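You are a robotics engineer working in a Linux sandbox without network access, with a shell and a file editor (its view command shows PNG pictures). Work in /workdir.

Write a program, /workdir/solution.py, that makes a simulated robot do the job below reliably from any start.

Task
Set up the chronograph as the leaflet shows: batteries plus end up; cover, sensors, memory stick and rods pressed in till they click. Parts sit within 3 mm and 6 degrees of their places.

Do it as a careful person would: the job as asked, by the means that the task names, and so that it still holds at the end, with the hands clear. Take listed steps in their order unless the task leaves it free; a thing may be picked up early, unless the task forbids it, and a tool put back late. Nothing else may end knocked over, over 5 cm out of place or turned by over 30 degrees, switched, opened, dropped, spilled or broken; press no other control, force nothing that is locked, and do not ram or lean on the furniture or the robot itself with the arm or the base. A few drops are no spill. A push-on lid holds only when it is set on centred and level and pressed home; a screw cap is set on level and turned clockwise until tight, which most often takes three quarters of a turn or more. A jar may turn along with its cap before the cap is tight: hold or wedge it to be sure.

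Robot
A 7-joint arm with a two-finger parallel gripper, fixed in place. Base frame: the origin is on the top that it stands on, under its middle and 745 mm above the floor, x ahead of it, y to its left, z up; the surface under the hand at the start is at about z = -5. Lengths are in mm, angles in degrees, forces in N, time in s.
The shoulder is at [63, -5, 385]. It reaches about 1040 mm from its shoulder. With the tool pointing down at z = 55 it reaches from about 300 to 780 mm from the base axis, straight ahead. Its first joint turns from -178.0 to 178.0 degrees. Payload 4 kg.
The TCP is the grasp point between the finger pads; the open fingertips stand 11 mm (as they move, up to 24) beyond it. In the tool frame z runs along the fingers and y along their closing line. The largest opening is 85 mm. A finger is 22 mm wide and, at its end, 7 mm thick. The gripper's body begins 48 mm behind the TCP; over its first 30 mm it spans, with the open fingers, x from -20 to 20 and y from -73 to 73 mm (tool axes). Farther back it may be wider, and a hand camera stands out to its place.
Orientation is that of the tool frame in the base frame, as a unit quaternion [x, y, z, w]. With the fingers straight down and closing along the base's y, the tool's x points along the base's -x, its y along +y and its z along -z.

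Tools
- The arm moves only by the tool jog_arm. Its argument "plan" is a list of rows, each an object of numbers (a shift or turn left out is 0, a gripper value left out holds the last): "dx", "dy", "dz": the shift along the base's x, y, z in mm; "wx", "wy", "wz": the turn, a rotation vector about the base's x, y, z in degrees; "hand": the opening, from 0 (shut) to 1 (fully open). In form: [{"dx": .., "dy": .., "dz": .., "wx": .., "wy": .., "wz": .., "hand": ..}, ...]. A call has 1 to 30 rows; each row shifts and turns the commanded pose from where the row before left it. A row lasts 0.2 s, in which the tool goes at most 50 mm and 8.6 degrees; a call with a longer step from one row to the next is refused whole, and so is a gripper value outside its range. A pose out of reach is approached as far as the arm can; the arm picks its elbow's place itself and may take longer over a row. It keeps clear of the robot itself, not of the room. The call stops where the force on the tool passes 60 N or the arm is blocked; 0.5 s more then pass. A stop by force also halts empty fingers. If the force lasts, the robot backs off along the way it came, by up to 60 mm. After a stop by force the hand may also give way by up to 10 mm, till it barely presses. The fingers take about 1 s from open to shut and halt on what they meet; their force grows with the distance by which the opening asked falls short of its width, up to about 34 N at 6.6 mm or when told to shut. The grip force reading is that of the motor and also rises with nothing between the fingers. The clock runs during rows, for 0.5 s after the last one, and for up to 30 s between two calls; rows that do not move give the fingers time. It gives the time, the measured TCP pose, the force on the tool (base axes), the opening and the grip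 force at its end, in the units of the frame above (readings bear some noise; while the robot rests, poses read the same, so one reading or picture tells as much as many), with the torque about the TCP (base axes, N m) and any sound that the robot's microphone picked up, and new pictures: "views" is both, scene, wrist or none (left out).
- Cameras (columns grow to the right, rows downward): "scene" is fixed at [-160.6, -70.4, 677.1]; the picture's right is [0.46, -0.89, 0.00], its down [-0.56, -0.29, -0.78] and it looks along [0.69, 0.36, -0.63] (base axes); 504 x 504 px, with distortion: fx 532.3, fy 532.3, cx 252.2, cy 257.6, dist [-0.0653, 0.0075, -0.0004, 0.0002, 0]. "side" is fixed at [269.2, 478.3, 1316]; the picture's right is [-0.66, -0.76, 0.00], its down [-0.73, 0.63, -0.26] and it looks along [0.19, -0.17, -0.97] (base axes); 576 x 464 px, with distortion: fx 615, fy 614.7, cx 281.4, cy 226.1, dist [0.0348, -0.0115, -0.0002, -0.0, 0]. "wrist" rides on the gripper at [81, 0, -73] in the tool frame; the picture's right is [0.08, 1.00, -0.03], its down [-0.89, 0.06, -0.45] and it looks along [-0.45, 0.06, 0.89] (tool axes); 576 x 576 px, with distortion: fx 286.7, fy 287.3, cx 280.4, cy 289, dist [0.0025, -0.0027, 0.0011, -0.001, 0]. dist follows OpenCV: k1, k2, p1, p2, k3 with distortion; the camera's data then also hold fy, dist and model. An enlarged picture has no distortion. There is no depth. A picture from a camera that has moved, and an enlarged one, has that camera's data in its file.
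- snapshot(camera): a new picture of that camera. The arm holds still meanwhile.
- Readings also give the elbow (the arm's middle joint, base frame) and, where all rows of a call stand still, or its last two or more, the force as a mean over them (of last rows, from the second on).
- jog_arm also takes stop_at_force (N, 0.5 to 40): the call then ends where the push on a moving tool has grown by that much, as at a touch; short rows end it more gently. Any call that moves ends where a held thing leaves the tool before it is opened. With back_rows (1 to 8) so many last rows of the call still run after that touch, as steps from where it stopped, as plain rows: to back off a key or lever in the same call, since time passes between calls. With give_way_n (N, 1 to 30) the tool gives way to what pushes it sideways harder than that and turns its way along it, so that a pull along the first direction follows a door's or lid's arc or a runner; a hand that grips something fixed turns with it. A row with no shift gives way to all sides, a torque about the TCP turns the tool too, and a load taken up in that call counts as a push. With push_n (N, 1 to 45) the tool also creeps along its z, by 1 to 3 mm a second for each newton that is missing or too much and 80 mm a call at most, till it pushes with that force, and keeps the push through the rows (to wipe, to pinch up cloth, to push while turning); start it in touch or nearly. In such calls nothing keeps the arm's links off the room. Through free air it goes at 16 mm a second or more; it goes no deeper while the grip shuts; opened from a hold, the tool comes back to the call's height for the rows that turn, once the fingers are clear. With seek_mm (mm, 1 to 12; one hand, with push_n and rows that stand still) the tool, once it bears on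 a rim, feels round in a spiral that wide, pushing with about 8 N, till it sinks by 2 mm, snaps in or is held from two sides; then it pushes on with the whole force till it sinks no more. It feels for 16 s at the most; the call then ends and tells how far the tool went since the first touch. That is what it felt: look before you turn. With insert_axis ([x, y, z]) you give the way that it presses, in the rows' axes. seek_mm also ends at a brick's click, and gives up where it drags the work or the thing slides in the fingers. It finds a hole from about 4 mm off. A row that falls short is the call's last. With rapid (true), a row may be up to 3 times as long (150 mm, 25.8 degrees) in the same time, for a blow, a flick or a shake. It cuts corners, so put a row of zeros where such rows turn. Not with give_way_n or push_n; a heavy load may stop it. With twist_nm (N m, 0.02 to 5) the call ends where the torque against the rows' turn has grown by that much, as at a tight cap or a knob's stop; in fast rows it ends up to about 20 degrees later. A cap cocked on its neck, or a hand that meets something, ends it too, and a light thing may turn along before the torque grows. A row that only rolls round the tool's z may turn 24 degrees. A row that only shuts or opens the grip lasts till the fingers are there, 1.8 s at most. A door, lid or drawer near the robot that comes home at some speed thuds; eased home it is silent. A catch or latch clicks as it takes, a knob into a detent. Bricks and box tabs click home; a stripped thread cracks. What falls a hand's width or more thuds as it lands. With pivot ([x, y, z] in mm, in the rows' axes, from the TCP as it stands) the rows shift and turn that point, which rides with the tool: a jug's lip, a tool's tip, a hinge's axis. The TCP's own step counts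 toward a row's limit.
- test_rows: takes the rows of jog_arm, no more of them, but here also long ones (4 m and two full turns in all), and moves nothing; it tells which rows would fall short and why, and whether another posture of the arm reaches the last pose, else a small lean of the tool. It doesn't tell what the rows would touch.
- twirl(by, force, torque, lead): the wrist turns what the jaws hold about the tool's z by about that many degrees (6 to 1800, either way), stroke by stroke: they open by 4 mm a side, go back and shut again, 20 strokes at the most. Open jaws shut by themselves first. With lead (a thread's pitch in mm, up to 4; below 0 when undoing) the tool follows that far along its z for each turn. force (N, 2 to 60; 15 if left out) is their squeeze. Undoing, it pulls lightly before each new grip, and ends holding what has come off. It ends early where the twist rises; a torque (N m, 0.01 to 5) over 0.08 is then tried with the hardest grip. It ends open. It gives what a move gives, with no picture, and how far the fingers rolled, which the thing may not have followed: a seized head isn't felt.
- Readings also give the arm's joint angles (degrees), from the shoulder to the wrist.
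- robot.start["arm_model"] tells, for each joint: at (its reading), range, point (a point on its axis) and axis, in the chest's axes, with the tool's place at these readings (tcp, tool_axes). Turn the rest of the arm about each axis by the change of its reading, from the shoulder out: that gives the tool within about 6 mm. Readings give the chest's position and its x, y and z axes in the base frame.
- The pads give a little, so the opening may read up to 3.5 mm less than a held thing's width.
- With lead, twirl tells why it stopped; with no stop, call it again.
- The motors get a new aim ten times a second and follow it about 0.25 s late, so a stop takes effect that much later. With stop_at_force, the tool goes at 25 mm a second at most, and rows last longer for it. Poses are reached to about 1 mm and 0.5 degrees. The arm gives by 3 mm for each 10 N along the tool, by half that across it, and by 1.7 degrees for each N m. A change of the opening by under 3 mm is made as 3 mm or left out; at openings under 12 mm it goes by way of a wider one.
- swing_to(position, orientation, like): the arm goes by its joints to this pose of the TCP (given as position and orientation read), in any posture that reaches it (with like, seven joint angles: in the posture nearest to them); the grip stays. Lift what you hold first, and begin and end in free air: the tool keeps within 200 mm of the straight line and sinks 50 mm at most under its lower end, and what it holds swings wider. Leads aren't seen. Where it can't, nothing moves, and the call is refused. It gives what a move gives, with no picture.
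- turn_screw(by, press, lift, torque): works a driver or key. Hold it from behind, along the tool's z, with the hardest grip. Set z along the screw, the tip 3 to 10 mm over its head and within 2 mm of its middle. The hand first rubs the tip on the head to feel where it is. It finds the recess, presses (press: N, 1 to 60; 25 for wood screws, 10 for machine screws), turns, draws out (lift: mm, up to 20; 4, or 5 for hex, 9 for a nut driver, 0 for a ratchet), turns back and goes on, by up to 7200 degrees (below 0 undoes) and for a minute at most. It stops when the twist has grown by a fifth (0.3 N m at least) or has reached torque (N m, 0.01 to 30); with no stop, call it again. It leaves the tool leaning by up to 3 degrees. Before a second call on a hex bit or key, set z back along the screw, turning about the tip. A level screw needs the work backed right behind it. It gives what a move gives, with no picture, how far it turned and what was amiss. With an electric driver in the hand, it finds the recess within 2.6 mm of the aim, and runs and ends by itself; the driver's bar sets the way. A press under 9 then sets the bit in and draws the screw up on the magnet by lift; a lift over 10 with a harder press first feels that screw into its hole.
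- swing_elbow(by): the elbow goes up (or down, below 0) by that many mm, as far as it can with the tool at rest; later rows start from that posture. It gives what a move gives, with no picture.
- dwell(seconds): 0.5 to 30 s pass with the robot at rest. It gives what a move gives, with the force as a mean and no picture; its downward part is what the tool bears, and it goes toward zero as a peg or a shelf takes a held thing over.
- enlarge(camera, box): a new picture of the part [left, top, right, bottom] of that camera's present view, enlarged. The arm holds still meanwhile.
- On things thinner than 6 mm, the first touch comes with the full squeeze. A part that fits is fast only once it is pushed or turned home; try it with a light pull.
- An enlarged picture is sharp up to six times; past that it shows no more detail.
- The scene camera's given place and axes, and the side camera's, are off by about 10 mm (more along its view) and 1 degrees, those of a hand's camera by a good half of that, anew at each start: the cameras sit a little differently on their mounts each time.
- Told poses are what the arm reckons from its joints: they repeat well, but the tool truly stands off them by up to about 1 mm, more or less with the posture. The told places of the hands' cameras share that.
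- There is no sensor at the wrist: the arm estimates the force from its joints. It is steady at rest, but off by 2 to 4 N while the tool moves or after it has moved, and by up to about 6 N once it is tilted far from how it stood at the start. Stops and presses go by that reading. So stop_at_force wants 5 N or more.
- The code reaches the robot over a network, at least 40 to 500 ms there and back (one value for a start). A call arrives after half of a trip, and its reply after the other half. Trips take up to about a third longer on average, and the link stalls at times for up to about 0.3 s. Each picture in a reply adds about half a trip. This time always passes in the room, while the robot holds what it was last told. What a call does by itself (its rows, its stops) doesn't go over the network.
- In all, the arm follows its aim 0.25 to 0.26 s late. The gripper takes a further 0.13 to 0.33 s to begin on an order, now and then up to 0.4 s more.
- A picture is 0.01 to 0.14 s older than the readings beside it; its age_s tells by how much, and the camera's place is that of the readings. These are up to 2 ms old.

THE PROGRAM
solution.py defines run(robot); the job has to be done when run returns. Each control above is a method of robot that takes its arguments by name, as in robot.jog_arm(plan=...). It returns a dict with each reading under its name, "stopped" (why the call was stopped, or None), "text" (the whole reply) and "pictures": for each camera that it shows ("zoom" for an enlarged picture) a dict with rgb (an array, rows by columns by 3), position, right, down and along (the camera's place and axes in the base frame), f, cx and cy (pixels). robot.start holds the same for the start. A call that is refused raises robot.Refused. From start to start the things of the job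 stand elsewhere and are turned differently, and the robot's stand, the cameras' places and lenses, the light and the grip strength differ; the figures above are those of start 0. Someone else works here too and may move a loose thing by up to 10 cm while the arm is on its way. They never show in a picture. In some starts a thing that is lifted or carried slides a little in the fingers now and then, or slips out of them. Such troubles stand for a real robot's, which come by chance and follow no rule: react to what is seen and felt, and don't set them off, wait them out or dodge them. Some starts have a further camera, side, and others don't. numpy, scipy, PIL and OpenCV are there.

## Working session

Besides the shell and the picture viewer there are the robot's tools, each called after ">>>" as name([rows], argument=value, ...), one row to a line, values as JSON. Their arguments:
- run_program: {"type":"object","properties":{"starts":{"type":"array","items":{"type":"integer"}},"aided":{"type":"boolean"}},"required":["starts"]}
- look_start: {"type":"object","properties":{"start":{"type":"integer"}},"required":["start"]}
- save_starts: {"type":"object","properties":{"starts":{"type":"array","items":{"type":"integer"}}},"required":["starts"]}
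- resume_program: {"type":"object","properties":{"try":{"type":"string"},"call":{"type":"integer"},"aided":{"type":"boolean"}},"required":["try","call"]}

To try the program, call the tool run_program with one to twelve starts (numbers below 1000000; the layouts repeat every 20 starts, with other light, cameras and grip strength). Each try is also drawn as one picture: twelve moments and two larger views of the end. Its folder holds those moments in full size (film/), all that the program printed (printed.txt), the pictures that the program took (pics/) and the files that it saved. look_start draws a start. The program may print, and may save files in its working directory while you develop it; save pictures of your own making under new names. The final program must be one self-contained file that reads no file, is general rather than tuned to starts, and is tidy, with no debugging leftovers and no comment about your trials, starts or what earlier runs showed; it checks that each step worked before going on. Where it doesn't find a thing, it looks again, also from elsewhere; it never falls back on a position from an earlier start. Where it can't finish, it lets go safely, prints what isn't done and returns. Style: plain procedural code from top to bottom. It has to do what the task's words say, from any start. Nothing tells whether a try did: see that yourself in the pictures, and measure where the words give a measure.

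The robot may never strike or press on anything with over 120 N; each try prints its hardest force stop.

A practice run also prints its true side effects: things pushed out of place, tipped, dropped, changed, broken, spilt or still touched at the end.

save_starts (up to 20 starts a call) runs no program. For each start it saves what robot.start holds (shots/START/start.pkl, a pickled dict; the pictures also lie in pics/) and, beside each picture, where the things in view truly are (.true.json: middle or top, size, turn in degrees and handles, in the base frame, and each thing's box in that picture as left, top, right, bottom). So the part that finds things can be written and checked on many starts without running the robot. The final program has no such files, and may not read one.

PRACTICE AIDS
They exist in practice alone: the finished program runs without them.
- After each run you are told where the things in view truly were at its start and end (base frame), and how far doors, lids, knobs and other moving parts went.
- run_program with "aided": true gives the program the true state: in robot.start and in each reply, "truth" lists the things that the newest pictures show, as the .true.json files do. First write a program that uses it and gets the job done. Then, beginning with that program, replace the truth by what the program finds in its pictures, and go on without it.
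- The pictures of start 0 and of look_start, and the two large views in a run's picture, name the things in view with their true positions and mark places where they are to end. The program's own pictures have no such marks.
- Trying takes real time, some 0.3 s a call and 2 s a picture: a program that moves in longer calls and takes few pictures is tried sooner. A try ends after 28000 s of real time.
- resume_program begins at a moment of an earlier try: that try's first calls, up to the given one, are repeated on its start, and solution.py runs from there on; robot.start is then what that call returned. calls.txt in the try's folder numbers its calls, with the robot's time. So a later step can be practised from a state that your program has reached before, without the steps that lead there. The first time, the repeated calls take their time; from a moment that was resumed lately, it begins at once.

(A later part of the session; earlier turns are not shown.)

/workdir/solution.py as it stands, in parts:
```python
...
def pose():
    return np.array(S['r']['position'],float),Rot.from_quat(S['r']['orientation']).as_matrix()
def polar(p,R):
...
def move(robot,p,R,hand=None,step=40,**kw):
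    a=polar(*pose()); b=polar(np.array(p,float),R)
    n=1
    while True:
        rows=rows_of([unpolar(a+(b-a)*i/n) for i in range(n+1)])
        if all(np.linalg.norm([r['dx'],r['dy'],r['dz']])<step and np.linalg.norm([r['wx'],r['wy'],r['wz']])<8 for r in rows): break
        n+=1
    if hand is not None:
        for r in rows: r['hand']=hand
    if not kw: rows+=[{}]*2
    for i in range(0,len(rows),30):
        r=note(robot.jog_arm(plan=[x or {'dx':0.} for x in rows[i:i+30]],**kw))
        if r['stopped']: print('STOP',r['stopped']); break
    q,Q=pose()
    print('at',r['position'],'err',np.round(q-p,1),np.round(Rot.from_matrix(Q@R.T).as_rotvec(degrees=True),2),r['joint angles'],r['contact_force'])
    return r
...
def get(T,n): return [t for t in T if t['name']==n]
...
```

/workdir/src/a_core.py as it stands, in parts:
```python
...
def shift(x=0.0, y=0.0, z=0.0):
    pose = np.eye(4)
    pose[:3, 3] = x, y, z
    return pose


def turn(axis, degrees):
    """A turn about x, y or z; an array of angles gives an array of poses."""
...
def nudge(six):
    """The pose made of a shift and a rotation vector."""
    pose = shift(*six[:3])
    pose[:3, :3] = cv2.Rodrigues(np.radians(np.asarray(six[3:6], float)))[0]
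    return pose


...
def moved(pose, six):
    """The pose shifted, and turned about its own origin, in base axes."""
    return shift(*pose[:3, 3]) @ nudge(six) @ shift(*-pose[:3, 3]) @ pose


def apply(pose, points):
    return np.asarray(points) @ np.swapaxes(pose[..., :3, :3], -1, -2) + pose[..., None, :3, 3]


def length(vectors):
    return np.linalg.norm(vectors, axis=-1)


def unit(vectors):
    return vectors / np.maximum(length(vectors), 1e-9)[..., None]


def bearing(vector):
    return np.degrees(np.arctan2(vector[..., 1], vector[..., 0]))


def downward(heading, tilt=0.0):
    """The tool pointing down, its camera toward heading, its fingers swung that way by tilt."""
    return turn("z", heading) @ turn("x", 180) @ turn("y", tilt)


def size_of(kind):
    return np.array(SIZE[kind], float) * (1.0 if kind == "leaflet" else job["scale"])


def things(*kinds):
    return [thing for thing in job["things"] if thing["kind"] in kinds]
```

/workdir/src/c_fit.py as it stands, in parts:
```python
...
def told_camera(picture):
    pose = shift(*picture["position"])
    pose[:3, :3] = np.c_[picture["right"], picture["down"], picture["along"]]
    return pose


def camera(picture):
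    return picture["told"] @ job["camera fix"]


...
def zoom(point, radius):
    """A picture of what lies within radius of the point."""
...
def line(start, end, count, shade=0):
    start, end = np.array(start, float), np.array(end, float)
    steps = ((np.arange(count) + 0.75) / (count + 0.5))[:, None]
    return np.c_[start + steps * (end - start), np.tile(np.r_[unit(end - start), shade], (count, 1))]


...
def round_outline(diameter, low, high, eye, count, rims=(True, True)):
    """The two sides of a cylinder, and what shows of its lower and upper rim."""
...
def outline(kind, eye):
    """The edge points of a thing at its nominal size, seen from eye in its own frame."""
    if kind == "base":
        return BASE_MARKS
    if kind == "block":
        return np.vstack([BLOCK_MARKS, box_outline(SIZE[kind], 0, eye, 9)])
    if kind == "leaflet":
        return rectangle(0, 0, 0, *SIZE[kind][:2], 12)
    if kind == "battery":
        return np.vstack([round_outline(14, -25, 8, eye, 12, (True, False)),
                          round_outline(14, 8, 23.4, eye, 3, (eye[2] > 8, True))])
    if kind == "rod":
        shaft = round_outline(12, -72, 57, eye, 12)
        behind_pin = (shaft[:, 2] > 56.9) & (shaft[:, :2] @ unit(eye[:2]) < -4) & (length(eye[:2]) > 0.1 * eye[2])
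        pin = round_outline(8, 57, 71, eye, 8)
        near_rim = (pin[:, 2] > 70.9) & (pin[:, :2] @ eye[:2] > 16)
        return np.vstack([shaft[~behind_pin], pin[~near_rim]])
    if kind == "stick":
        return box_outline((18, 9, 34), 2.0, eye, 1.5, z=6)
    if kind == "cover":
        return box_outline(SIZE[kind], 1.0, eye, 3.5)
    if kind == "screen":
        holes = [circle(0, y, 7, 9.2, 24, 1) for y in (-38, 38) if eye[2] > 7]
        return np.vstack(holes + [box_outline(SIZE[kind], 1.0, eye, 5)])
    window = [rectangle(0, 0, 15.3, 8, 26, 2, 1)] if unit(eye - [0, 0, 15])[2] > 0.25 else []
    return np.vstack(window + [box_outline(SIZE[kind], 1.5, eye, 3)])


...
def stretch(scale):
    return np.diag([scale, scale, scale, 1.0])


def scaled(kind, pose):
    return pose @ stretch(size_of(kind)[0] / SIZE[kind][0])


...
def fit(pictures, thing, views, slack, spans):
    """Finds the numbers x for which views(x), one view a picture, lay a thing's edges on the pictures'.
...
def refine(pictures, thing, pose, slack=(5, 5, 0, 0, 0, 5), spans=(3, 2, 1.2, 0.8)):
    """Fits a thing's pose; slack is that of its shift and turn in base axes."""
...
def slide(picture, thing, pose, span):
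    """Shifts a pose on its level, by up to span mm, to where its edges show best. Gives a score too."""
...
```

View /tmp/m.jpg

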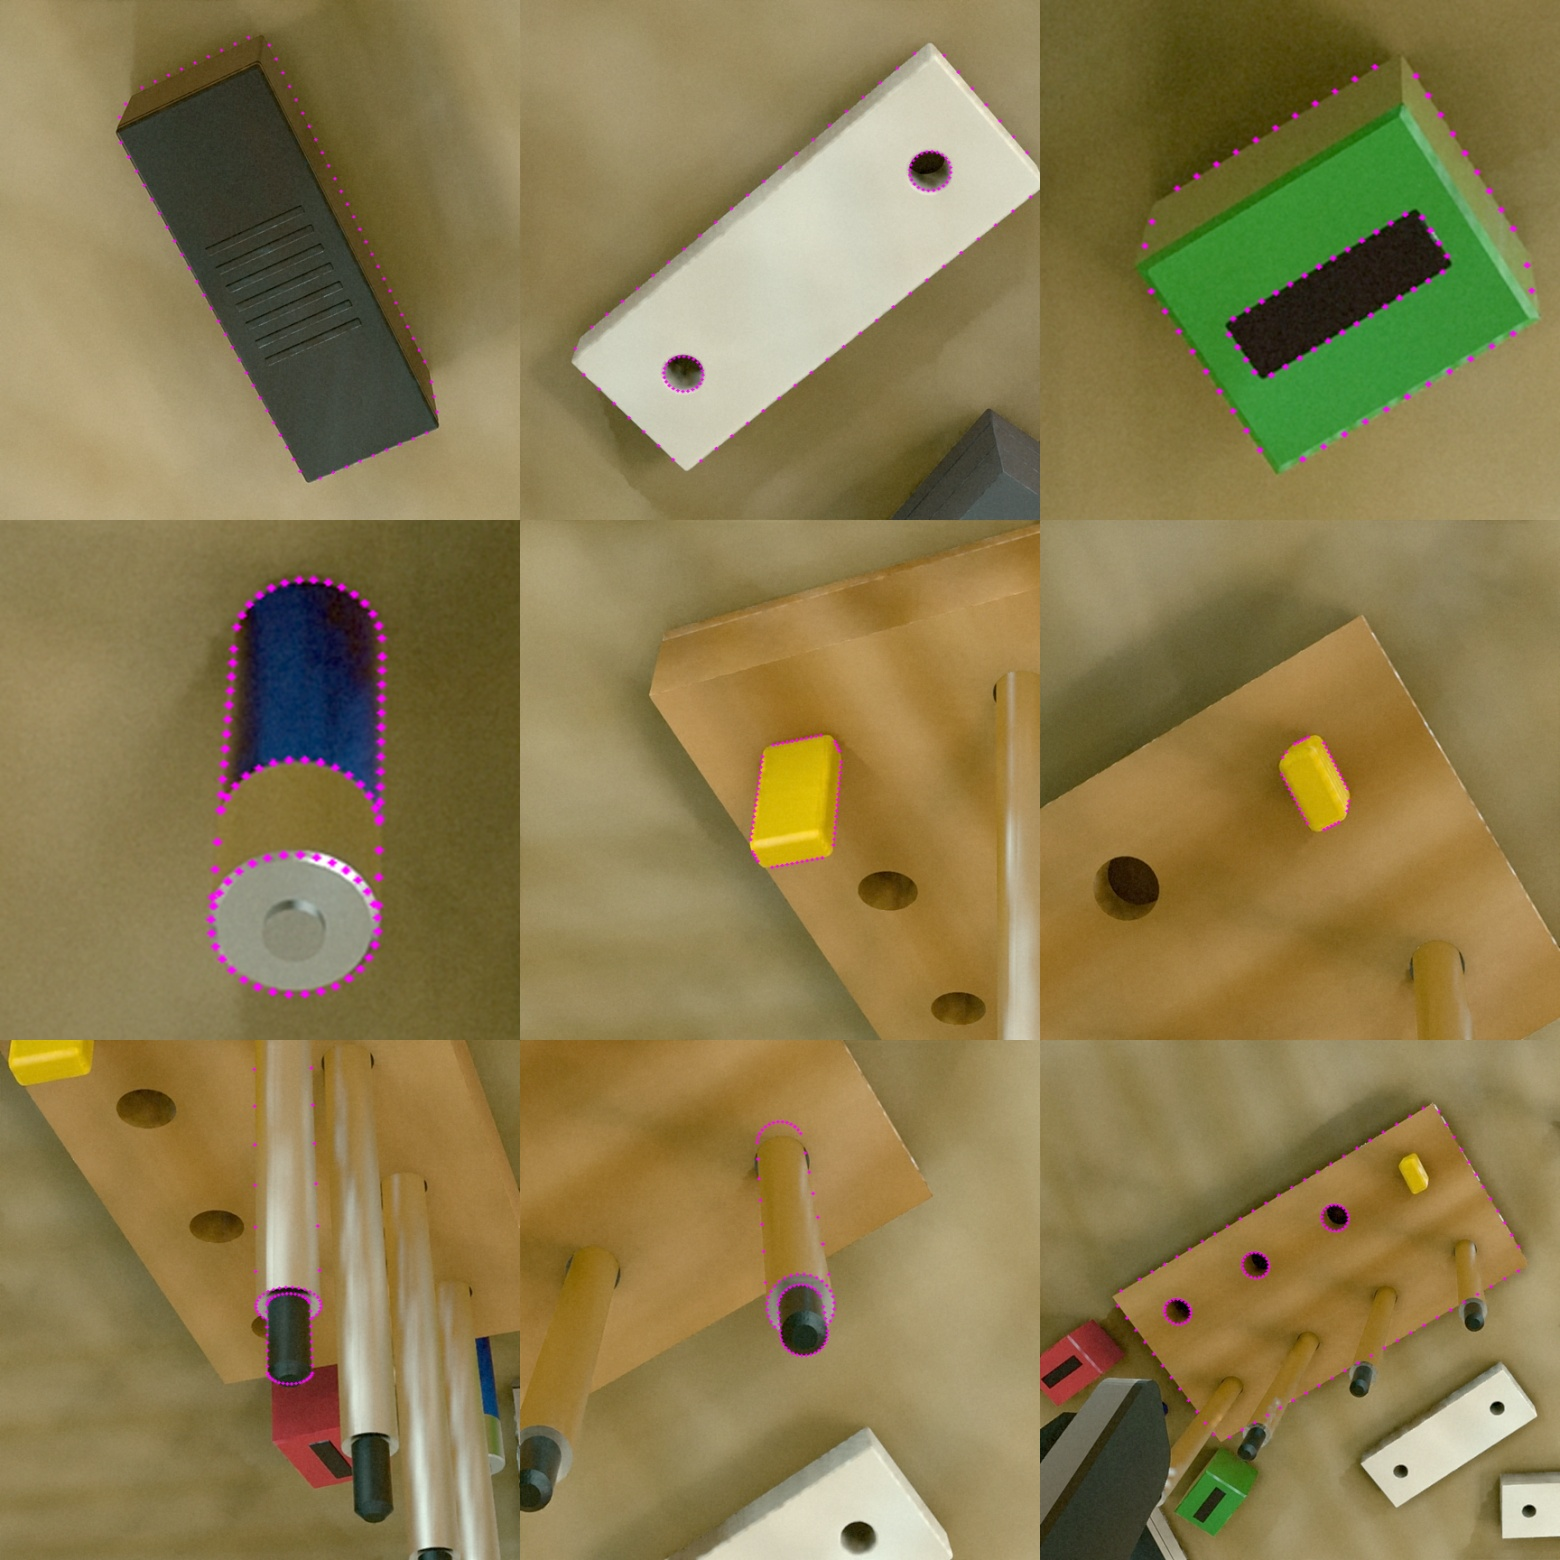

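```bash
cd /workdir; cat > src/b_arm.py <<'E'
# ---------------------------------------------------------------- the arm's postures

def upper_arm(q):
    return shift(*SHOULDER) @ turn("z", q[..., 0]) @ turn("y", q[..., 1]) @ shift(0, -11.8, UPPER_ARM)


def forearm(q):
    return upper_arm(q) @ turn("z", -q[..., 2]) @ turn("y", q[..., 3]) @ shift(0, 12.8, FOREARM)


def tool_at(q):
    return forearm(q) @ turn("z", -q[..., 4]) @ turn("y", q[..., 5]) @ turn("z", 180 - q[..., 6]) @ shift(z=HAND)


def postures(poses):
    """Joint angles (pose, elbow place, wrist side, joint) that reach the poses; NaN where none do."""
    wrist = (poses[:, :3, 3] - HAND * poses[:, :3, 2] - SHOULDER)[:, None]
    roll = np.radians([0, -15, 15, -30, 30, -45, 45, -65, 65])
    q = np.zeros((len(poses), len(roll), 7))
    a, b = 2 * UPPER_ARM * FOREARM, -23.6 * FOREARM * np.sin(roll)
    c = length(wrist) ** 2 - UPPER_ARM ** 2 - FOREARM ** 2 - 303.1 + 302.1 * np.cos(roll)
    with np.errstate(invalid="ignore"):
        bend = np.arctan2(b, a) + np.arccos(c / np.hypot(a, b))
        ahead = FOREARM * np.sin(bend) * np.cos(roll) - 12.8 * np.sin(roll)
        aside = FOREARM * np.sin(bend) * np.sin(roll) + 12.8 * np.cos(roll) - 11.8
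        out = np.sqrt(length(wrist[..., :2]) ** 2 - aside ** 2)
    q[..., 0] = bearing(wrist) - np.degrees(np.arctan2(aside, out))
    q[..., 1] = np.degrees(np.arctan2(out, wrist[..., 2]) - np.arctan2(ahead, UPPER_ARM + FOREARM * np.cos(bend)))
    q[..., 2], q[..., 3] = -np.degrees(roll), np.degrees(bend)
    m = np.swapaxes(forearm(q)[..., :3, :3], -1, -2) @ (poses @ turn("z", 180))[:, None, :3, :3]
    q[..., 4] = -bearing(m[..., 2])
    q[..., 5] = np.degrees(np.arccos(np.clip(m[..., 2, 2], -1, 1)))
    q[..., 6] = -np.degrees(np.arctan2(m[..., 2, 1], -m[..., 2, 0]))
    flipped = q * [1, 1, 1, 1, 1, -1, 1] + [0, 0, 0, 0, 180, 0, 180]
    return (np.stack([q, flipped], axis=2) + 180) % 360 - 180


def pole_gap(q):
    """How far the arm's links stay off the camera pole."""
    elbow, wrist = upper_arm(q)[..., :2, 3], forearm(q)[..., :2, 3]
    points = [a + share * (elbow - a) for a in (SHOULDER[:2], wrist) for share in (0, 0.25, 0.5, 0.75, 1)]
    return length(np.array(points) - POLE).min(0) - 90


def awkwardness(q):
    """A cost that grows near the joints' ends, the pole and singular postures; infinite beyond them."""
    margin, pole = np.minimum(q - JOINT_LOW, JOINT_HIGH - q), pole_gap(q)
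    cost = ((np.maximum(0, 1 - margin / [20, 20, 20, 8, 20, 15, 20]) ** 2).sum(-1)
            + ((q / [400, 400, 70, 1000, 130, 300, 260]) ** 2).sum(-1) + 2 * np.maximum(0, 1 - pole / 30) ** 2
            + 3 * np.exp(-(q[..., 5] / 18) ** 2) * np.sin(np.radians(q[..., 4])) ** 2)
    return np.where((margin.min(-1) > 0) & (pole > 0), cost, np.inf)


def best_postures(ways):
    """For ways (way, step, 4, 4): the cost of the best posture that follows each, and its joints at step 0."""
    first = last = postures(ways[:, 0])
    cost = awkwardness(first)
    for step in range(1, ways.shape[1]):
        q = postures(ways[:, step])
        q = np.where((length(q - last) < length(q[:, :, ::-1] - last))[..., None], q, q[:, :, ::-1])
        cost = np.maximum(cost, awkwardness(q) + np.nan_to_num(length(q - last) / 70) ** 2)
        last = q
    cost, each = cost.reshape(len(ways), -1), np.arange(len(ways))
    best = cost.argmin(1)
    return cost[each, best], first.reshape(len(ways), -1, 7)[each, best]


# ---------------------------------------------------------------- keeping clear

def fingertip(opening):
    """How far the fingertips stand beyond the TCP."""
    return 11 + 0.935 * (np.sqrt(57.1 ** 2 - (opening / 2 - 4.9) ** 2) - 43)


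def hand_balls(opening):
    """Balls (x, y, z, radius) in the tool frame that fill the hand, its camera and the wrist."""
    half, tip = opening / 2, fingertip(opening)
    side = [(x, half + 4, tip - back, 4.5) for x in (-7, 7) for back in (4, 12)]
    side += [(x, half + out, tip - back, radius) for x in (-6, 6)
             for out, back, radius in ((7, 22, 7.5), (7, 33, 7.5), (18, 48, 13))]
    side += [(0, 28 + 0.72 * half, tip - 66, 19), (0, 48 + 0.15 * half, -68, 16), (0, 22, -72, 22), (62, 25, -152, 26)]
    middle = [(0, 0, -68, 20), (0, 0, -112, 43), (0, 0, -150, 46), (0, 0, -195, 45), (0, 0, -245, 48),
              (0, 0, -305, 64), (84, 0, -80, 26), (58, 0, -108, 18)]
    return np.vstack([side, np.array(side) * [1, -1, 1, 1], middle])


def part_balls(kind):
    """Balls that fill a part, in its own frame."""
    size = size_of(kind)
    radius = size.min() / 2
    spread = [np.linspace(radius - s / 2, s / 2 - radius, int(np.ceil(s / max(2 * radius, 20)))) for s in size]
    middles = np.stack(np.meshgrid(*spread), -1).reshape(-1, 3)
    return np.c_[middles, np.full(len(middles), 1.2 * radius)]


def clearance(poses, balls, without=()):
    """For each pose: how far the balls stay off everything, and how far off what is easily upset."""
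    points, radii = apply(poses, balls[:, :3]), balls[:, 3]
    firm = points[..., 2] - job["table"]
    touchy = length(points[..., :2] - POLE) - 36
    if job["area"] is not None:
        outside = (points[..., :2] @ job["area"][:, :2].T + job["area"][:, 2]).max(-1)
        touchy = np.minimum(touchy, np.maximum(135 - outside, 520 - length(points[..., :2] - SHOULDER[:2])))
    boxes = [(shift(*middle), np.array(size), 3) for middle, size in STAND]
    for thing in job["things"]:
        kind = thing["kind"]
        if kind == "leaflet":
            boxes.append((thing["pose"] @ shift(z=-100), size_of(kind) + [0, 0, 200], 6))
        elif thing is not job["held"] and not any(thing is other for other in without):
            boxes.append((thing["pose"], size_of(kind), 0 if kind in ("base", "block") else 1.5))
    for pose, size, pad in boxes:
        beyond = np.abs((points - pose[:3, 3]) @ pose[:3, :3]) - size / 2
        distance = length(np.maximum(beyond, 0)) + np.minimum(beyond.max(-1), 0) - pad
        if pad:
            touchy = np.minimum(touchy, distance)
        else:
            firm = np.minimum(firm, distance)
    return (np.minimum(firm, touchy) - radii).min(-1), (touchy - radii).min(-1)


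def way_costs(ways, opening, without=(), load=None, margin=1.0):
    """The cost of each way (way, step, 4, 4) for the hand, and the joints to begin it with."""
    cost, joints = best_postures(ways)
    fine = np.flatnonzero(np.isfinite(cost))
    if len(fine):
        steps = ways[fine]
        between = [share * steps[:, 1:] + (1 - share) * steps[:, :-1] for share in (0.25, 0.5, 0.75)]
        room, easy = clearance(np.concatenate([steps] + between, axis=1), hand_balls(opening), without)
        room, easy = room.min(1), easy.min(1)
        if load is not None:
            room = np.minimum(room, clearance(steps[:, -1], load, without)[0])
        cost[fine] += np.where(room > margin, 3 * np.maximum(0, 1 - easy / 16) ** 2, np.inf)
    return cost, joints


# ---------------------------------------------------------------- moving

def note(reply):
    """Keeps the readings of a reply."""
    job["tool"] = shift(*reply["position"])
    job["tool"][:3, :3] = Rotation.from_quat(reply["orientation"]).as_matrix()
    job["joints"] = np.array(reply["joint angles"], float)
    job["force"] = np.array(reply["contact_force"], float)
    job["opening"] = float(np.clip(reply["gripper_width"], 0, 85))
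    job["clicks"] += "click" in reply["text"]
    return reply


def jog(steps, **options):
    plan = [dict(zip(("dx", "dy", "dz", "wx", "wy", "wz"), map(float, step))) for step in steps]
    return note(job["robot"].jog_arm(plan=plan, **options))


def glide(pose, step=20.0, rest=1, **options):
    """Goes straight to a pose, step mm a row. Tells whether it got there unstopped."""
    way = gap(job["tool"], pose)
    count = min(30 - rest, int(max(length(way[:3]) / step, length(way[3:]) / 5)) + 1)
    return not jog([way / count] * count + [np.zeros(6)] * rest, **options)["stopped"]


def set_opening(opening):
    note(job["robot"].jog_arm(plan=[{"hand": float(np.clip(opening / 85, 0, 1))}]))


def raised(q, by):
    """The posture near q with the tool that much higher, and well within reach."""
    if not by:
        return q
    pose = shift(z=by) @ tool_at(q)
    wrist = pose[:3, 3] - HAND * pose[:3, 2] - SHOULDER
    out = np.clip(length(wrist[:2]), 260 + by / 3, np.sqrt(max(700 ** 2 - wrist[2] ** 2, 1.0)))
    pose[:2, 3] += unit(wrist[:2]) * out - wrist[:2]
    options = postures(pose[None]).reshape(-1, 7)
    return options[np.argmin(np.nan_to_num(length(options - q) / 30) + awkwardness(options))]


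def swing_room(a, b, balls, ends):
    """How much more room than it needs the hand has on the swing from posture a to b."""
    q = np.linspace(a, b, int(np.abs(b - a).max() / 2) + 8)
    poses = tool_at(q)
    need = np.min([np.minimum(22, room + 0.12 * length(poses[:, :3, 3] - place)) for place, room in ends], axis=0)
    return min((clearance(poses, balls)[0] - need).min(), pole_gap(q).min() - min(0, pole_gap(a) - 1))


def swing(q, pose):
    """Swings to a posture, in pieces that each keep near a straight line."""
    line_of_tool = tool_at(np.linspace(job["joints"], q, 21))[:, :3, 3]
    bulge = line_of_tool - np.linspace(line_of_tool[0], line_of_tool[-1], 21)
    if length(bulge).max() > 130 or line_of_tool[:, 2].min() < line_of_tool[[0, -1], 2].min() - 30:
        half_way = (job["joints"] + q) / 2
        return swing(half_way, tool_at(half_way)) and swing(q, pose)
    try:
        note(job["robot"].swing_to(position=pose[:3, 3].tolist(), like=q.tolist(),
                                   orientation=Rotation.from_matrix(pose[:3, :3]).as_quat().tolist()))
    except job["robot"].Refused:
        return False
    return length(gap(job["tool"], pose)) < 4


def travel(pose, q):
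    """Takes the hand, with what it holds, over everything to a pose. Tells whether it got there."""
    balls = hand_balls(job["opening"])
    if job["held"]:
        balls = np.vstack([balls, carried_balls(job["held"]["kind"], job["in hand"])])
    ends = [(end[:3, 3], clearance(end, balls)[0] - 2) for end in (tool_at(job["joints"]), pose)]
    heights = (0, 40, 90, 150, 220, 300)
    for first, second in sorted(((a, b) for a in heights for b in heights), key=sum):
        stops = [job["joints"]] + [raised(end, by) for end, by in ((job["joints"], first), (q, second)) if by] + [q]
        if np.isfinite(stops).all() and all(swing_room(a, b, balls, ends) > 0 for a, b in zip(stops, stops[1:])):
            return all(swing(stop, tool_at(stop)) for stop in stops[1:-1]) and swing(q, pose)
    return False


def carried_balls(kind, in_hand):
    balls = part_balls(kind)
    return np.c_[apply(in_hand, balls[:, :3]), balls[:, 3]]


def go_to_one(poses, extra=0.0):
    """Travels to the handiest of some poses in free air; extra is a further cost of each."""
    cost, joints = way_costs(poses[:, None], job["opening"], margin=25,
                             load=carried_balls(job["held"]["kind"], job["in hand"]) if job["held"] else None)
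    cost = cost + extra
    return any(travel(poses[i], joints[i]) for i in np.argsort(cost)[:3] if np.isfinite(cost[i]))


def viewing(point, heading, tilt, distance):
    """Tool poses from which the camera looks straight at a point."""
    poses = downward(heading, tilt)
    eye = poses @ job["mount"]
    poses[..., :3, 3] = point - eye[..., :3, 3] - np.asarray(distance)[..., None] * eye[..., :3, 2]
    return poses


E
python3 - <<'E'
import re
p='/workdir/src/c_fit.py'; s=open(p).read()
s=s.replace("round_outline(12, -72, 57,","round_outline(12, -72, 55,").replace("> 56.9","> 54.9").replace("round_outline(8, 57, 71","round_outline(8, 55, 71")
open(p,'w').write(s)
E
cat > dev/hooks.py <<'E'

# ======== development hooks
import pickle as _pk, time as _tm, re as _re
np.set_printoptions(precision=2,suppress=True,linewidth=170)
NAMES={'chronograph base':'base','chronograph parts block':'block','chronograph leaflet':'leaflet','battery':'battery','battery cover':'cover','green sensor':'green sensor','red sensor':'red sensor','memory stick':'stick','screen rod':'rod','light screen':'screen'}
DBG={'n':0,'pics':[],'f':None,'truth':None,'tag':''}
def log(*a):
    if DBG['f'] is None: DBG['f']=open('log.txt','w')
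    print(*a,file=DBG['f'],flush=True)
class _Spy:
    def __init__(s,r): s.r=r; s.start=r.start; s.Refused=r.Refused
    def __getattr__(s,name):
        def call(**kw):
            try: r=getattr(s.r,name)(**kw)
            except s.Refused as e:
                log('   REFUSED',name,str(e)[:300],np.array(kw.get('like',0)),np.array(kw.get('position',0))); raise
            DBG['n']+=1
            if r.get('truth'): DBG['truth']=r['truth']
            if 'position' in r:
                std=('time_s','position','orientation','contact_force','mean force','torque','gripper_width','grasp_force','joint','elbow','chest')
                ex=[l[:200] for l in r['text'].split('\n') if not l.startswith(std)]
                ex=[_re.sub('; the commanded pose.*','',l).replace('the force on the tool changed by as much as was asked','touch') for l in ex]
                o={k:v for k,v in kw.items() if k not in('plan','position','orientation','like','insert_axis')}
                if 'plan' in kw: o['d']=[round(sum(x.get(k,0) for x in kw['plan']),1) for k in('dx','dy','dz')]
                log('  #%d %.0fs'%(DBG['n'],r['time_s']),name[:5],*[f'{k}={v}' for k,v in o.items()],'->',r['position'],'F',r['contact_force'],'w',r['gripper_width'],*(['q',np.round(r['joint angles']).astype(int)] if name=='swing_to' else []),*ex)
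            return r
        return call
_take=take
def take(box):
    import inspect
    p=_take(box)
    tag='/'.join(f.function for f in inspect.stack(0)[1:4] if f.function not in('zoom','<listcomp>','w'))
    d={k:v for k,v in p.items() if k not in('tone','slopes','rgb','hand')}
    d.update(n=DBG['n'],tag=tag,truth=DBG['truth'],state=_pk.loads(_pk.dumps({k:v for k,v in job.items() if k not in('robot','lens','survey','grip picture')})))
    p['n']=DBG['n']
    DBG['pics'].append(d); log('  #%d pic'%DBG['n'],tag)
    return p
_run=run
def run(robot):
    t=_tm.time()
    try: _run(_Spy(robot))
    finally:
        _pk.dump(DBG['pics'],open('log.pkl','wb')); log('real',round(_tm.time()-t),'cpu',round(_tm.process_time()))
E
cat > dev/exp1.py <<'E'
def begin(robot):
    job.update({"robot": robot, "clicks": 0, "held": None, "things": [], "scale": 1.0, "table": -5.0, "area": None,
                "camera fix": np.eye(4), "lens": robot.start["pictures"]["wrist"]})
    note(robot.start)
    job["mount"] = np.linalg.inv(job["tool"]) @ told_camera(job["lens"])

def survey_pictures():
    pictures=[]
    for azimuth in (-55,-20,15,50,80)[::1 if job['joints'][0]<10 else -1]:
        pose=shift(*SHOULDER[:2])@turn('z',azimuth)@shift(420,0,440)@downward(90,26)
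        if go_to_one(pose[None]):
            pictures.append(take([0,0,576,576]))
            for x in (0,144,288): pictures.append(take([x,70,x+288,358]))
    return pictures

def calibrate(base):
    pictures=[]
    top=apply(scaled('base',base['pose']),[0,0,18])[0]
    out=bearing(top-SHOULDER)
    for heading,tilt,distance in ((130,8,270),(60,26,430),(0,0,230),(-60,35,260),(-130,8,270)):
        h,t,d=np.array(np.meshgrid([0,-20,20],[0,-10,10,-20],[0,50,100])).reshape(3,-1)
        if go_to_one(viewing(top,out+heading+h,tilt+t,distance+d),abs(h)/20+abs(t)/10+d/50):
            pictures.append(zoom(top,175))
    own=[]
    for p in pictures:
        sc,T=slide(p,base,base['pose'],12)
        T,sh=refine([p],base,T,(8,8,12,1,1,3),(6,4,2,1.2))
        log('cal view',round(sc,2),round(sh,2),gap(base['pose'],T))
    def views(x): return [np.linalg.inv(camera(p)@nudge(x[:6]))@scaled('base',moved(base['pose'],x[6:12]))@stretch(1+x[12]) for p in pictures]
    x,sh,n=fit(pictures,base,views,(5,5,5,.6,.6,.6,10,10,10,0,0,3,.04),(8,6,4,3,2,1.2,.8,.8))
    log('CAL',x,x[12]*100,sh,n)
    job['camera fix']=job['camera fix']@nudge(x[:6]); job['scale']*=1+x[12]; base['pose']=moved(base['pose'],x[6:12])
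    job['table']=base['pose'][2,3]-18*job['scale']; log('table',job['table'],'scale',job['scale'])

LOW={'battery':34,'cover':10,'green sensor':19,'red sensor':19,'stick':24,'rod':104,'screen':2.5}
ACROSS={'battery':(0,),'cover':(0,),'green sensor':(0,90),'red sensor':(0,90),'stick':(0,),'rod':(0,),'screen':(90,)}
def plan(part,goal,out,depth):
    kind=part['kind']; size=size_of(kind); best=(np.inf,)
    sym=turn('z',np.arange(0,360,15 if kind in('battery','rod') else 180))
    for tilt in (0,10,-10,20,-20,30,-30,40,48):
        own=abs(tilt)/15+(tilt/25)**2
        if own>best[0]: continue
        for a in ACROSS[kind]:
            w=size[0 if a else 1]; t=np.radians(tilt)
            inset=min(7,(size[2]-LOW[kind]*job['scale'])/2)
            h=LOW[kind]*job['scale']+inset*np.cos(t)+11*abs(np.sin(t))-size[2]/2
            G=shift(z=h)@downward(a,tilt)@shift(z=inset-fingertip(w))
            A=part['pose']@sym@G; B=goal@sym@G
            c1,q1=way_costs(np.stack([A@shift(z=-65),A,shift(z=out+8)@A,shift(z=out+8)@A@shift(z=-40)],1),w+14,[part])
            c2,q2=way_costs(np.stack([shift(z=depth+10)@B@shift(z=-40),shift(z=depth+10)@B,B,B@shift(z=-55)],1),w+10,[part])
            i,j=c1.argmin(),c2.argmin()
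            if own+c1[i]+c2[j]<best[0]: best=(own+c1[i]+c2[j],tilt,w,G,sym[i],q1[i],sym[j],q2[j])
    return best
def creep(pose,back):
    for d in back:
        glide(d@pose,step=6 if d is back[0] else 2,rest=2)
    log('creep err',gap(back[-1]@pose,job['tool']))
def do(part,seat,out,rim):
    base=things('base')[0]; kind=part['kind']; s=job['scale']; size=size_of(kind)
    at=lambda: base['pose']@shift(seat[0]*s,seat[1]*s,(seat[2]-18)*s+size[2]/2)
    depth=(rim-seat[2])*s
    P=plan(part,at(),out,depth)
    if len(P)<2: log('NO PLAN',kind); return
    c,tilt,w,G,s1,q1,s2,q2=P; log('==',kind,round(c,2),tilt,q1,q2)
    set_opening(w+14); part['pose']=part['pose']@s1
    if not travel(part['pose']@G@shift(z=-65),q1): log('NO WAY'); return
    pic=zoom(apply(part['pose'],[0,0,45 if kind=='rod' else 0])[0],35 if kind=='rod' else length(size)/2+8)
    sc,T=slide(pic,part,part['pose'],5); T,sh=refine([pic],part,T); log('seen',round(sc,2),round(sh,2),gap(part['pose'],T)); part['pose']=T
    A=T@G; up=-A[:3,2]
    creep(A,[shift(*up*22),shift(*up*6),np.eye(4)])
    set_opening(0); job['held']=part; job['in hand']=np.linalg.inv(job['tool'])@T; job['in hand'][1,3]=0
    def inhand():
        T0=job['tool']@job['in hand']
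        pic=zoom(T0[:3,3],length(size)/2+3); T0=job['tool']@job['in hand']
        c=shift(*job['in hand'][:3,3])
        x,sh,n=fit([pic],part,lambda x:[np.linalg.inv(camera(pic))@scaled(kind,job['tool']@moved(job['in hand'],x))],(1,1,1,.2,1,.5),(2,1.2,.8,.6))
        log('inhand',x,round(sh,2),n)
    inhand()
    glide(shift(z=out+8)@job['tool'],step=6); glide(job['tool']@shift(z=-40))
    inhand()
    if not travel(shift(z=depth+10)@at()@s2@G@shift(z=-40),q2): log('NO WAY 2'); return 1
    inhand()
    pics=[zoom(base['pose'][:3,3],170),zoom(apply(scaled('base',base['pose']),[seat[0],seat[1],18])[0],60)]
    T,sh=refine(pics,base,base['pose'],(3,3,.01,0,0,1)); log('base',round(sh,2),gap(base['pose'],T)); base['pose']=T
    T,sh=refine(pics[1:],base,base['pose'],(3,3,.01,0,0,.05),(1,.6)); log('base',round(sh,2),gap(base['pose'],T)); base['pose']=T
    B=at()@s2@np.linalg.inv(job['in hand'])
    creep(B,[shift(z=depth+12),shift(z=depth+6),shift(z=depth+2)])
    f0=job['force']
    glide(shift(z=-8)@B,step=1.5,rest=0,stop_at_force=7); log('touch',gap(B,job['tool']),'depth',round(depth,1))
    if gap(B,job['tool'])[2]>depth-2.5:
        jog([np.zeros(6)]*5,push_n=12,seek_mm=3,insert_axis=[0,0,-1]); log('seek',gap(B,job['tool']))
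    if kind not in('battery','screen'):
        for f in (15,25,38):
            n=job['clicks']
            jog([np.zeros(6)]*8,push_n=f,insert_axis=[0,0,-1]); log('push',gap(B,job['tool']))
            if job['clicks']>n: break
    for _ in range(4):
        f=job['force'][2]-f0[2]
        if f<4: break
        glide(shift(z=f/2.6)@job['tool'],step=4)
    log('bottom nominal',((job['tool']@job['in hand'])[2,3]-size[2]/2-job['table'])/s)
    set_opening(w+10); part['pose']=job['tool']@job['in hand']; job['held']=None
    glide(job['tool']@shift(z=-65),step=10)
    pic=zoom(apply(part['pose'],[0,0,45 if kind=='rod' else 0])[0],35 if kind=='rod' else length(size)/2+8)
    log('truth',[(t['centre'],t['tilt'],t['foot_top_z']) for t in DBG['truth'] if NAMES.get(t['name'])==kind and length(t['centre']-part['pose'][:3,3])<30])
def run(robot):
    begin(robot)
    T={}
    def add(L):
        for t in L:
            if t['name'] in NAMES: T[(t['name'],tuple(t['centre']))]=t
    glide(shift(z=90)@job['tool'],step=40)
    survey_pictures()
    for p in DBG['pics']: add(p['truth'])
    for t in T.values():
        k=NAMES[t['name']]; pose=shift(*t['centre'])@turn('z',t['yaw'])
        if k=='leaflet': pose=pose@turn('x',54)
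        if k=='base': job['scale']=t['size'][0]/300; job['table']=t['foot_top_z'][0]; pose[2,3]=job['table']+18*job['scale']
        job['things'].append({'kind':k,'pose':pose})
    log('n things',len(job['things']),job['scale'],job['table'])
    calibrate(things('base')[0])
    for th in job['things']:
        if th['kind'] not in('leaflet','base'): th['pose'][2,3]=job['table']+size_of(th['kind'])[2]/2+{'rod':4,'stick':12}.get(th['kind'],0)*job['scale']
    todo=[(b,(x,22,12),0,41) for b,x in zip(things('battery'),(-30,0,30))]+[(things('cover')[0],(0,22,36),0,62)]
    todo+=[(things('green sensor')[0],(-115,0,22),0,36),(things('red sensor')[0],(115,0,22),0,36),(things('stick')[0],(55,-30,24),12,36)]
    todo+=[(b,(x,y,12),20,36) for b,(x,y) in zip(things('rod'),((-115,-38),(-115,38),(115,-38),(115,38)))]
    todo+=[(b,(x,0,140),0,158) for b,x in zip(things('screen'),(-115,115))]
    for a in todo:
        if do(*a): break
E
cat > build.py <<'E'
import sys,glob
open('solution.py','w').write((''.join(open(f).read() for f in sorted(glob.glob('src/*.py'))+[f'dev/{a}.py' for a in sys.argv[1:]])).rstrip()+'\n')
compile(open('solution.py').read(),'solution.py','exec')
E
python3 build.py exp1 hooks
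```

```text
(no output)
```

>>> run_program(starts=[0], aided=true)

```text
start 0: the program ran to its end; ended at 633 s after 382 calls; force stops 0; side effects: none; picture: runs/007_start0/film.png
truly, at the start (base frame, mm): chronograph base middle [267.0, 292.0, 14.0], turned 176.0 degrees; battery middle [706.0, 165.0, 19.0], turned 74.0 degrees; battery middle [349.0, 390.0, 19.0], turned -4.0 degrees; battery middle [609.0, 463.0, 19.0], turned 88.0 degrees; light screen middle [467.0, 222.0, 1.0], turned -15.0 degrees; light screen middle [540.0, 292.0, 1.0], turned 18.0 degrees; green sensor middle [551.0, 439.0, 9.0], turned -145.0 degrees; red sensor middle [657.0, 488.0, 9.0], turned -161.0 degrees; battery cover middle [323.0, 121.0, 10.0], turned -31.0 degrees; memory stick middle [708.0, 260.0, 28.0], turned -170.0 degrees; screen rod middle [656.0, 247.0, 69.0], turned -86.0 degrees; screen rod middle [643.0, 299.0, 69.0], turned 61.0 degrees; screen rod middle [630.0, 351.0, 69.0], turned 41.0 degrees; screen rod middle [617.0, 402.0, 69.0], turned 86.0 degrees; chronograph leaflet middle [382.0, 567.0, 124.0], turned 4.0 degrees; chronograph parts block middle [663.0, 331.0, 6.0], turned 14.0 degrees
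truly, at the end (base frame, mm): chronograph base middle [267.0, 292.0, 14.0], turned 176.0 degrees; battery middle [295.0, 270.0, 31.0], turned 116.0 degrees; battery middle [266.0, 271.0, 31.0], turned -64.0 degrees; battery middle [237.0, 273.0, 31.0], turned 27.0 degrees; light screen middle [379.0, 286.0, 139.0], turned -4.0 degrees; light screen middle [156.0, 300.0, 139.0], turned -4.0 degrees; green sensor middle [379.0, 285.0, 31.0], turned 176.0 degrees; red sensor middle [156.0, 300.0, 31.0], turned -4.0 degrees; battery cover middle [266.0, 272.0, 46.0], turned -4.0 degrees; memory stick middle [216.0, 325.0, 40.0], turned 176.0 degrees; screen rod middle [381.0, 322.0, 77.0], turned -106.0 degrees; screen rod middle [376.0, 249.0, 77.0], turned 29.0 degrees; screen rod middle [159.0, 336.0, 77.0], turned 38.0 degrees; screen rod middle [154.0, 263.0, 77.0], turned 116.0 degrees; reducer ring middle [73.0, 301.0, 4.0], turned -123.0 degrees; red paddle middle [80.0, 212.0, -1.0], turned 21.0 degrees
truly, parts that move: blind slat turns from -2 (shut) to 82 (open) degrees: 0 at the start, 0 to 0 on the way, 0 at the end
```

```bash
cd /workdir; grep -v '^  #' runs/007_start0/log.txt | grep -v creep | cut -c1-130 | head -150 | awk 'NR<=45 || /^==|touch|seek|push|bottom|truth/'; tail -1 runs/007_start0/log.txt; grep -E 'push_n|seek' runs/007_start0/log.txt | cut -c1-260 | head -20
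```

```text
n things 15 0.97 -5.0
cal view 0.74 0.98 [-2.21  3.45  0.87  0.43  0.29  0.55]
cal view 0.76 0.96 [ 3.7   3.19  1.46  0.35 -0.27  0.4 ]
cal view 0.74 0.99 [ 3.15 -0.57  0.55 -0.04 -0.37  0.62]
cal view 0.74 1.0 [ 0.49 -4.01  1.52 -0.42  0.13  0.3 ]
cal view 0.74 0.99 [-3.69 -2.67  0.76 -0.13  0.5   0.55]
CAL [-1.48  1.54  0.42  0.07 -0.49  0.14 -0.46 -0.15  0.4   0.    0.    0.25  0.  ] 0.051878798938085745 0.9856687898089171 1857
table -4.6056821811555295 scale 0.9705032243496994
== battery 0.16 0 [14.24 65.27  0.   49.91  0.   64.83 -0.24] [ 48.76  32.74   0.   123.07   0.    24.18   7.49]
seen 0.57 0.93 [ 0.16  0.36 -0.    0.    0.    0.  ]
inhand [-0.74 -0.02  0.01 -0.03  0.92  0.  ] 0.83 44
inhand [-0.67  0.07 -0.12 -0.05  0.54  0.  ] 0.91 48
inhand [-0.97 -0.05  0.18 -0.04  0.78  0.  ] 0.92 49
base 0.95 [-0.01  0.39  0.    0.    0.   -0.02]
base 0.98 [ 0.02 -0.15  0.    0.    0.    0.01]
touch [ 0.78  0.43 -0.06 -0.06 -0.03 -0.19] depth 28.1
bottom nominal 11.947811979305186
truth [([295.0, 269.0, 31.0], 0, [6.0, 55.0])]
== battery 0.29 0 [53.34 45.34  0.   98.37  0.   36.29  2.66] [ 52.68  31.65   0.   126.13   0.    22.22 -56.45]
seen 0.72 0.92 [-0.47  0.31 -0.    0.    0.    0.  ]
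inhand [-0.63  0.01  0.33 -0.01  0.94 -0.  ] 0.92 47
inhand [-0.39  0.18 -0.   -0.03  0.91  0.  ] 0.96 49
inhand [-0.07  0.12 -0.22 -0.02  0.39 -0.  ] 0.94 48
base 0.96 [0.26 0.04 0.   0.   0.   0.03]
base 0.92 [-0.24 -0.07  0.    0.    0.    0.  ]
touch [-0.06  0.45 -0.15 -0.04 -0.24  0.34] depth 28.1
bottom nominal 11.847940281499547
truth [([295.0, 269.0, 31.0], 0, [6.0, 55.0]), ([266.0, 271.0, 31.0], 0, [6.0, 55.0])]
== battery 0.52 0 [40.06 76.37  0.   24.04  0.   79.59 17.94] [ 56.96  30.71   0.   128.87   0.    20.42 -60.69]
seen 0.68 0.95 [-0.65 -0.5   0.    0.    0.   -0.  ]
inhand [-0.85 -0.12  0.1   0.    1.17  0.  ] 0.92 49
inhand [-0.67 -0.06 -0.22 -0.02  0.92  0.  ] 0.98 52
inhand [-0.35 -0.03 -0.46  0.01  0.22  0.  ] 0.92 49
base 0.94 [ 0.35 -0.13  0.    0.    0.   -0.01]
base 0.88 [-0.13 -0.04  0.    0.    0.   -0.  ]
touch [ 0.51  0.38 -0.36 -0.06  0.11 -0.11] depth 28.1
bottom nominal 11.643187120466155
truth [([266.0, 271.0, 31.0], 0, [6.0, 55.0]), ([237.0, 273.0, 31.0], 0, [6.0, 55.0])]
== cover 0.47 0 [ 24.51  38.16   0.   136.46   0.     5.39 -55.51] [ 52.63  32.29   0.   126.27   0.    21.44 -56.37]
seen 0.82 0.99 [ 0.05 -0.07 -0.    0.    0.   -0.22]
inhand [ 0.08 -0.08 -0.48  0.    0.16  0.17] 0.97 36
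inhand [ 0.08 -0.08 -0.51  0.01  0.25  0.16] 0.97 36
inhand [-0.01 -0.07 -0.25  0.01  0.36  0.23] 0.89 34
base 0.94 [ 0.24  0.41  0.    0.    0.   -0.06]
base 0.82 [-0.43  0.01  0.    0.    0.    0.  ]
touch [-0.1   0.4   4.75  0.17 -0.01  0.01] depth 25.2
push [-0.2   0.4   4.65  0.17 -0.13  0.01]
push [-0.2   0.4   4.55  0.17 -0.13  0.01]
push [ 0.3   0.3  -8.45  0.16 -0.36  0.01]
bottom nominal 27.51159727651117
truth [([266.0, 270.0, 46.0], 0, [31.0, 61.0])]
== green sensor 0.29 0 [41.71 65.21  0.   53.17  0.   61.62 83.29] [ 41.73  40.33   0.   110.21   0.    29.45  44.47]
touch [ 0.29  0.32  1.84 -0.12 -0.1  -0.12] depth 13.6
push [ 0.29  0.22  0.64 -0.03 -0.02 -0.12]
push [ 0.29  0.22  0.64 -0.03 -0.02 -0.12]
push [ 0.59  1.12 -5.26  0.05 -0.1   0.04]
bottom nominal 16.58948725329292
truth [([378.0, 285.0, 31.0], 0, [17.0, 46.0])]
== red sensor 1.33 10 [ 41.09  74.72   0.    31.64   4.15  64.43 -23.58] [ 50.51  36.64 -15.   127.24  -0.83  21.05 114.02]
touch [ 0.33  0.34  5.24 -0.09 -0.1  -0.27] depth 13.6
push [ 0.63  0.34  3.74 -0.08  0.02 -0.15]
push [ 0.63  0.34  3.64 -0.08  0.02 -0.15]
push [ 0.63  0.24 -5.46 -0.07 -0.1  -0.04]
bottom nominal 16.48209400216243
truth [([156.0, 298.0, 31.0], 0, [17.0, 46.0])]
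== stick 1.1 0 [ 21.78  70.98   0.    36.19   0.    72.83 -11.78] [ 64.13  35.12   0.   122.92   0.    21.96 -67.85]
touch [-0.1  -0.1   4.04 -0.19  0.24 -0.  ] depth 11.6
push [-0.3  -0.   -0.26 -0.19  0.13 -0.12]
push [-0.3  -0.   -0.26 -0.19  0.13 -0.12]
push [ 0.4  -0.3  -8.76 -0.08  0.12 -0.12]
bottom nominal 14.988458073730746
truth [([216.0, 324.0, 40.0], 0, [18.0, 62.0])]
== rod 0.19 0 [22.42 56.94  0.   54.58  0.   68.48 41.58] [ 44.98  33.27   0.   101.55   0.    45.19  -3.59]
touch [ 0.27  1.11 22.62  0.08 -0.21 -0.1 ] depth 23.3
seek [-0.33  2.81 -0.58 -0.42 -0.52  0.51]
push [ 1.17  3.61 -0.58 -0.08 -0.76 -0.25]
push [  2.47   4.11 -10.28   0.11  -0.94  -0.1 ]
push [  3.17   3.71 -33.38  -0.01  -0.62  -0.25]
bottom nominal -22.47385523661979
truth []
== rod 0.2 0 [27.06 58.55  0.   51.03  0.   70.42 48.94] [ 38.09  28.23   0.   111.67   0.    40.1    3.21]
touch [ 0.22  0.35  1.72 -0.14 -0.05 -0.06] depth 23.3
push [ 2.32  1.75  1.52 -0.18  0.06 -0.06]
push [ 0.72  0.65 -5.78 -0.18  0.06 -0.06]
push [  2.62   2.05 -33.28  -0.18   0.06  -0.06]
bottom nominal -22.274089705962332
truth []
== rod 0.22 0 [31.54 61.01  0.   45.57  0.   73.41 39.46] [ 73.62  23.46   0.   120.98   0.    35.56  -2.23]
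touch [-0.05  0.18  0.93 -0.34 -0.11 -0.08] depth 23.3
push [ 0.45  1.58  0.63 -0.18 -0.13 -0.08]
push [ 0.75  2.28 -5.37  0.2  -0.28 -0.08]
push [  0.65   2.08 -33.07   0.14  -0.19  -0.08]
bottom nominal -22.06435697287944
truth []
== rod 0.4 0 [35.74 64.48  0.   37.84  0.   77.68  5.26] [ 70.17  16.76   0.   133.39   0.    29.86   1.32]
touch [ 0.15  0.43  0.92 -0.25 -0.04  0.16] depth 23.3
push [ 0.65  1.53  0.32  0.07 -0.09  0.16]
push [ 0.05  0.03 -6.88  0.    0.    0.16]
push [  0.55   1.23 -31.88   0.07  -0.09   0.16]
bottom nominal -20.833319595205037
truth []
== screen 0.2 0 [ 28.49  47.47   0.   103.3    0.    29.22  46.51] [ 41.7   28.87   0.   105.56   0.    45.57  44.62]
real 498 cpu 7
  #130 201s jog_a push_n=15 d=[0.0, 0.0, 0.0] -> [265.0, 271.4, 67.4] F [-3.0, -3.8, 15.3] w 34.0
  #131 203s jog_a push_n=25 d=[0.0, 0.0, 0.0] -> [265.0, 271.4, 67.3] F [-4.8, -5.3, 24.1] w 34.0
  #132 205s jog_a push_n=38 d=[0.0, 0.0, 0.0] -> [265.5, 271.3, 54.3] F [-4.2, -2.0, 29.7] w 33.6
  #156 246s jog_a push_n=15 d=[0.0, 0.0, 0.0] -> [378.2, 284.9, 59.5] F [-4.2, -2.5, 14.7] w 29.2 heard: snap
  #157 248s jog_a push_n=25 d=[0.0, 0.0, 0.0] -> [378.2, 284.9, 59.5] F [-5.9, -4.0, 23.5] w 29.2
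  #158 250s jog_a push_n=38 d=[0.0, 0.0, 0.0] -> [378.5, 285.8, 53.6] F [-12.2, -7.7, 36.1] w 29.2 heard: pop
  #185 296s jog_a push_n=15 d=[0.0, 0.0, 0.0] -> [159.6, 298.8, 63.7] F [-3.9, -2.4, 14.8] w 34.8 heard: snap
  #186 298s jog_a push_n=25 d=[0.0, 0.0, 0.0] -> [159.6, 298.8, 63.6] F [-4.6, -3.6, 25.4] w 34.8
  #187 300s jog_a push_n=38 d=[0.0, 0.0, 0.0] -> [159.6, 298.7, 54.5] F [-4.2, -3.5, 34.5] w 34.8
  #214 347s jog_a push_n=15 d=[0.0, 0.0, 0.0] -> [215.0, 324.1, 67.7] F [-2.9, -3.0, 15.0] w 8.8 heard: snap
  #215 349s jog_a push_n=25 d=[0.0, 0.0, 0.0] -> [215.0, 324.1, 67.7] F [-3.5, -4.6, 25.1] w 8.8
  #216 351s jog_a push_n=38 d=[0.0, 0.0, 0.0] -> [215.7, 323.8, 59.2] F [-4.9, -6.6, 34.7] w 8.8
  #242 408s jog_a push_n=12 seek_mm=3 d=[0.0, 0.0, 0.0] -> [379.9, 325.0, 132.3] F [-1.6, -3.1, 10.5] w 11.2 the tool went since the first touch: [-1.2, 1.5, -1.2]
seek [-0.33  2.81 -0.58 -0.42 -0.52  0.51]
  #243 410s jog_a push_n=15 d=[0.0, 0.0, 0.0] -> [381.4, 325.8, 132.3] F [-1.2, -5.1, 14.9] w 11.2
  #244 412s jog_a push_n=25 d=[0.0, 0.0, 0.0] -> [382.7, 326.3, 122.6] F [-1.0, -3.6, 18.8] w 11.2
  #245 414s jog_a push_n=38 d=[0.0, 0.0, 0.0] -> [383.4, 325.9, 99.5] F [-1.3, -10.0, 38.9] w 11.2 heard: snap
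  #271 456s jog_a push_n=15 d=[0.0, 0.0, 0.0] -> [378.1, 250.3, 134.2] F [-2.5, -0.5, 14.9] w 11.6
  #272 458s jog_a push_n=25 d=[0.0, 0.0, 0.0] -> [376.5, 249.2, 126.9] F [-5.3, -3.0, 22.1] w 11.2 heard: snap
  #273 460s jog_a push_n=38 d=[0.0, 0.0, 0.0] -> [378.4, 250.6, 99.4] F [-3.4, -3.6, 33.8] w 11.2
```

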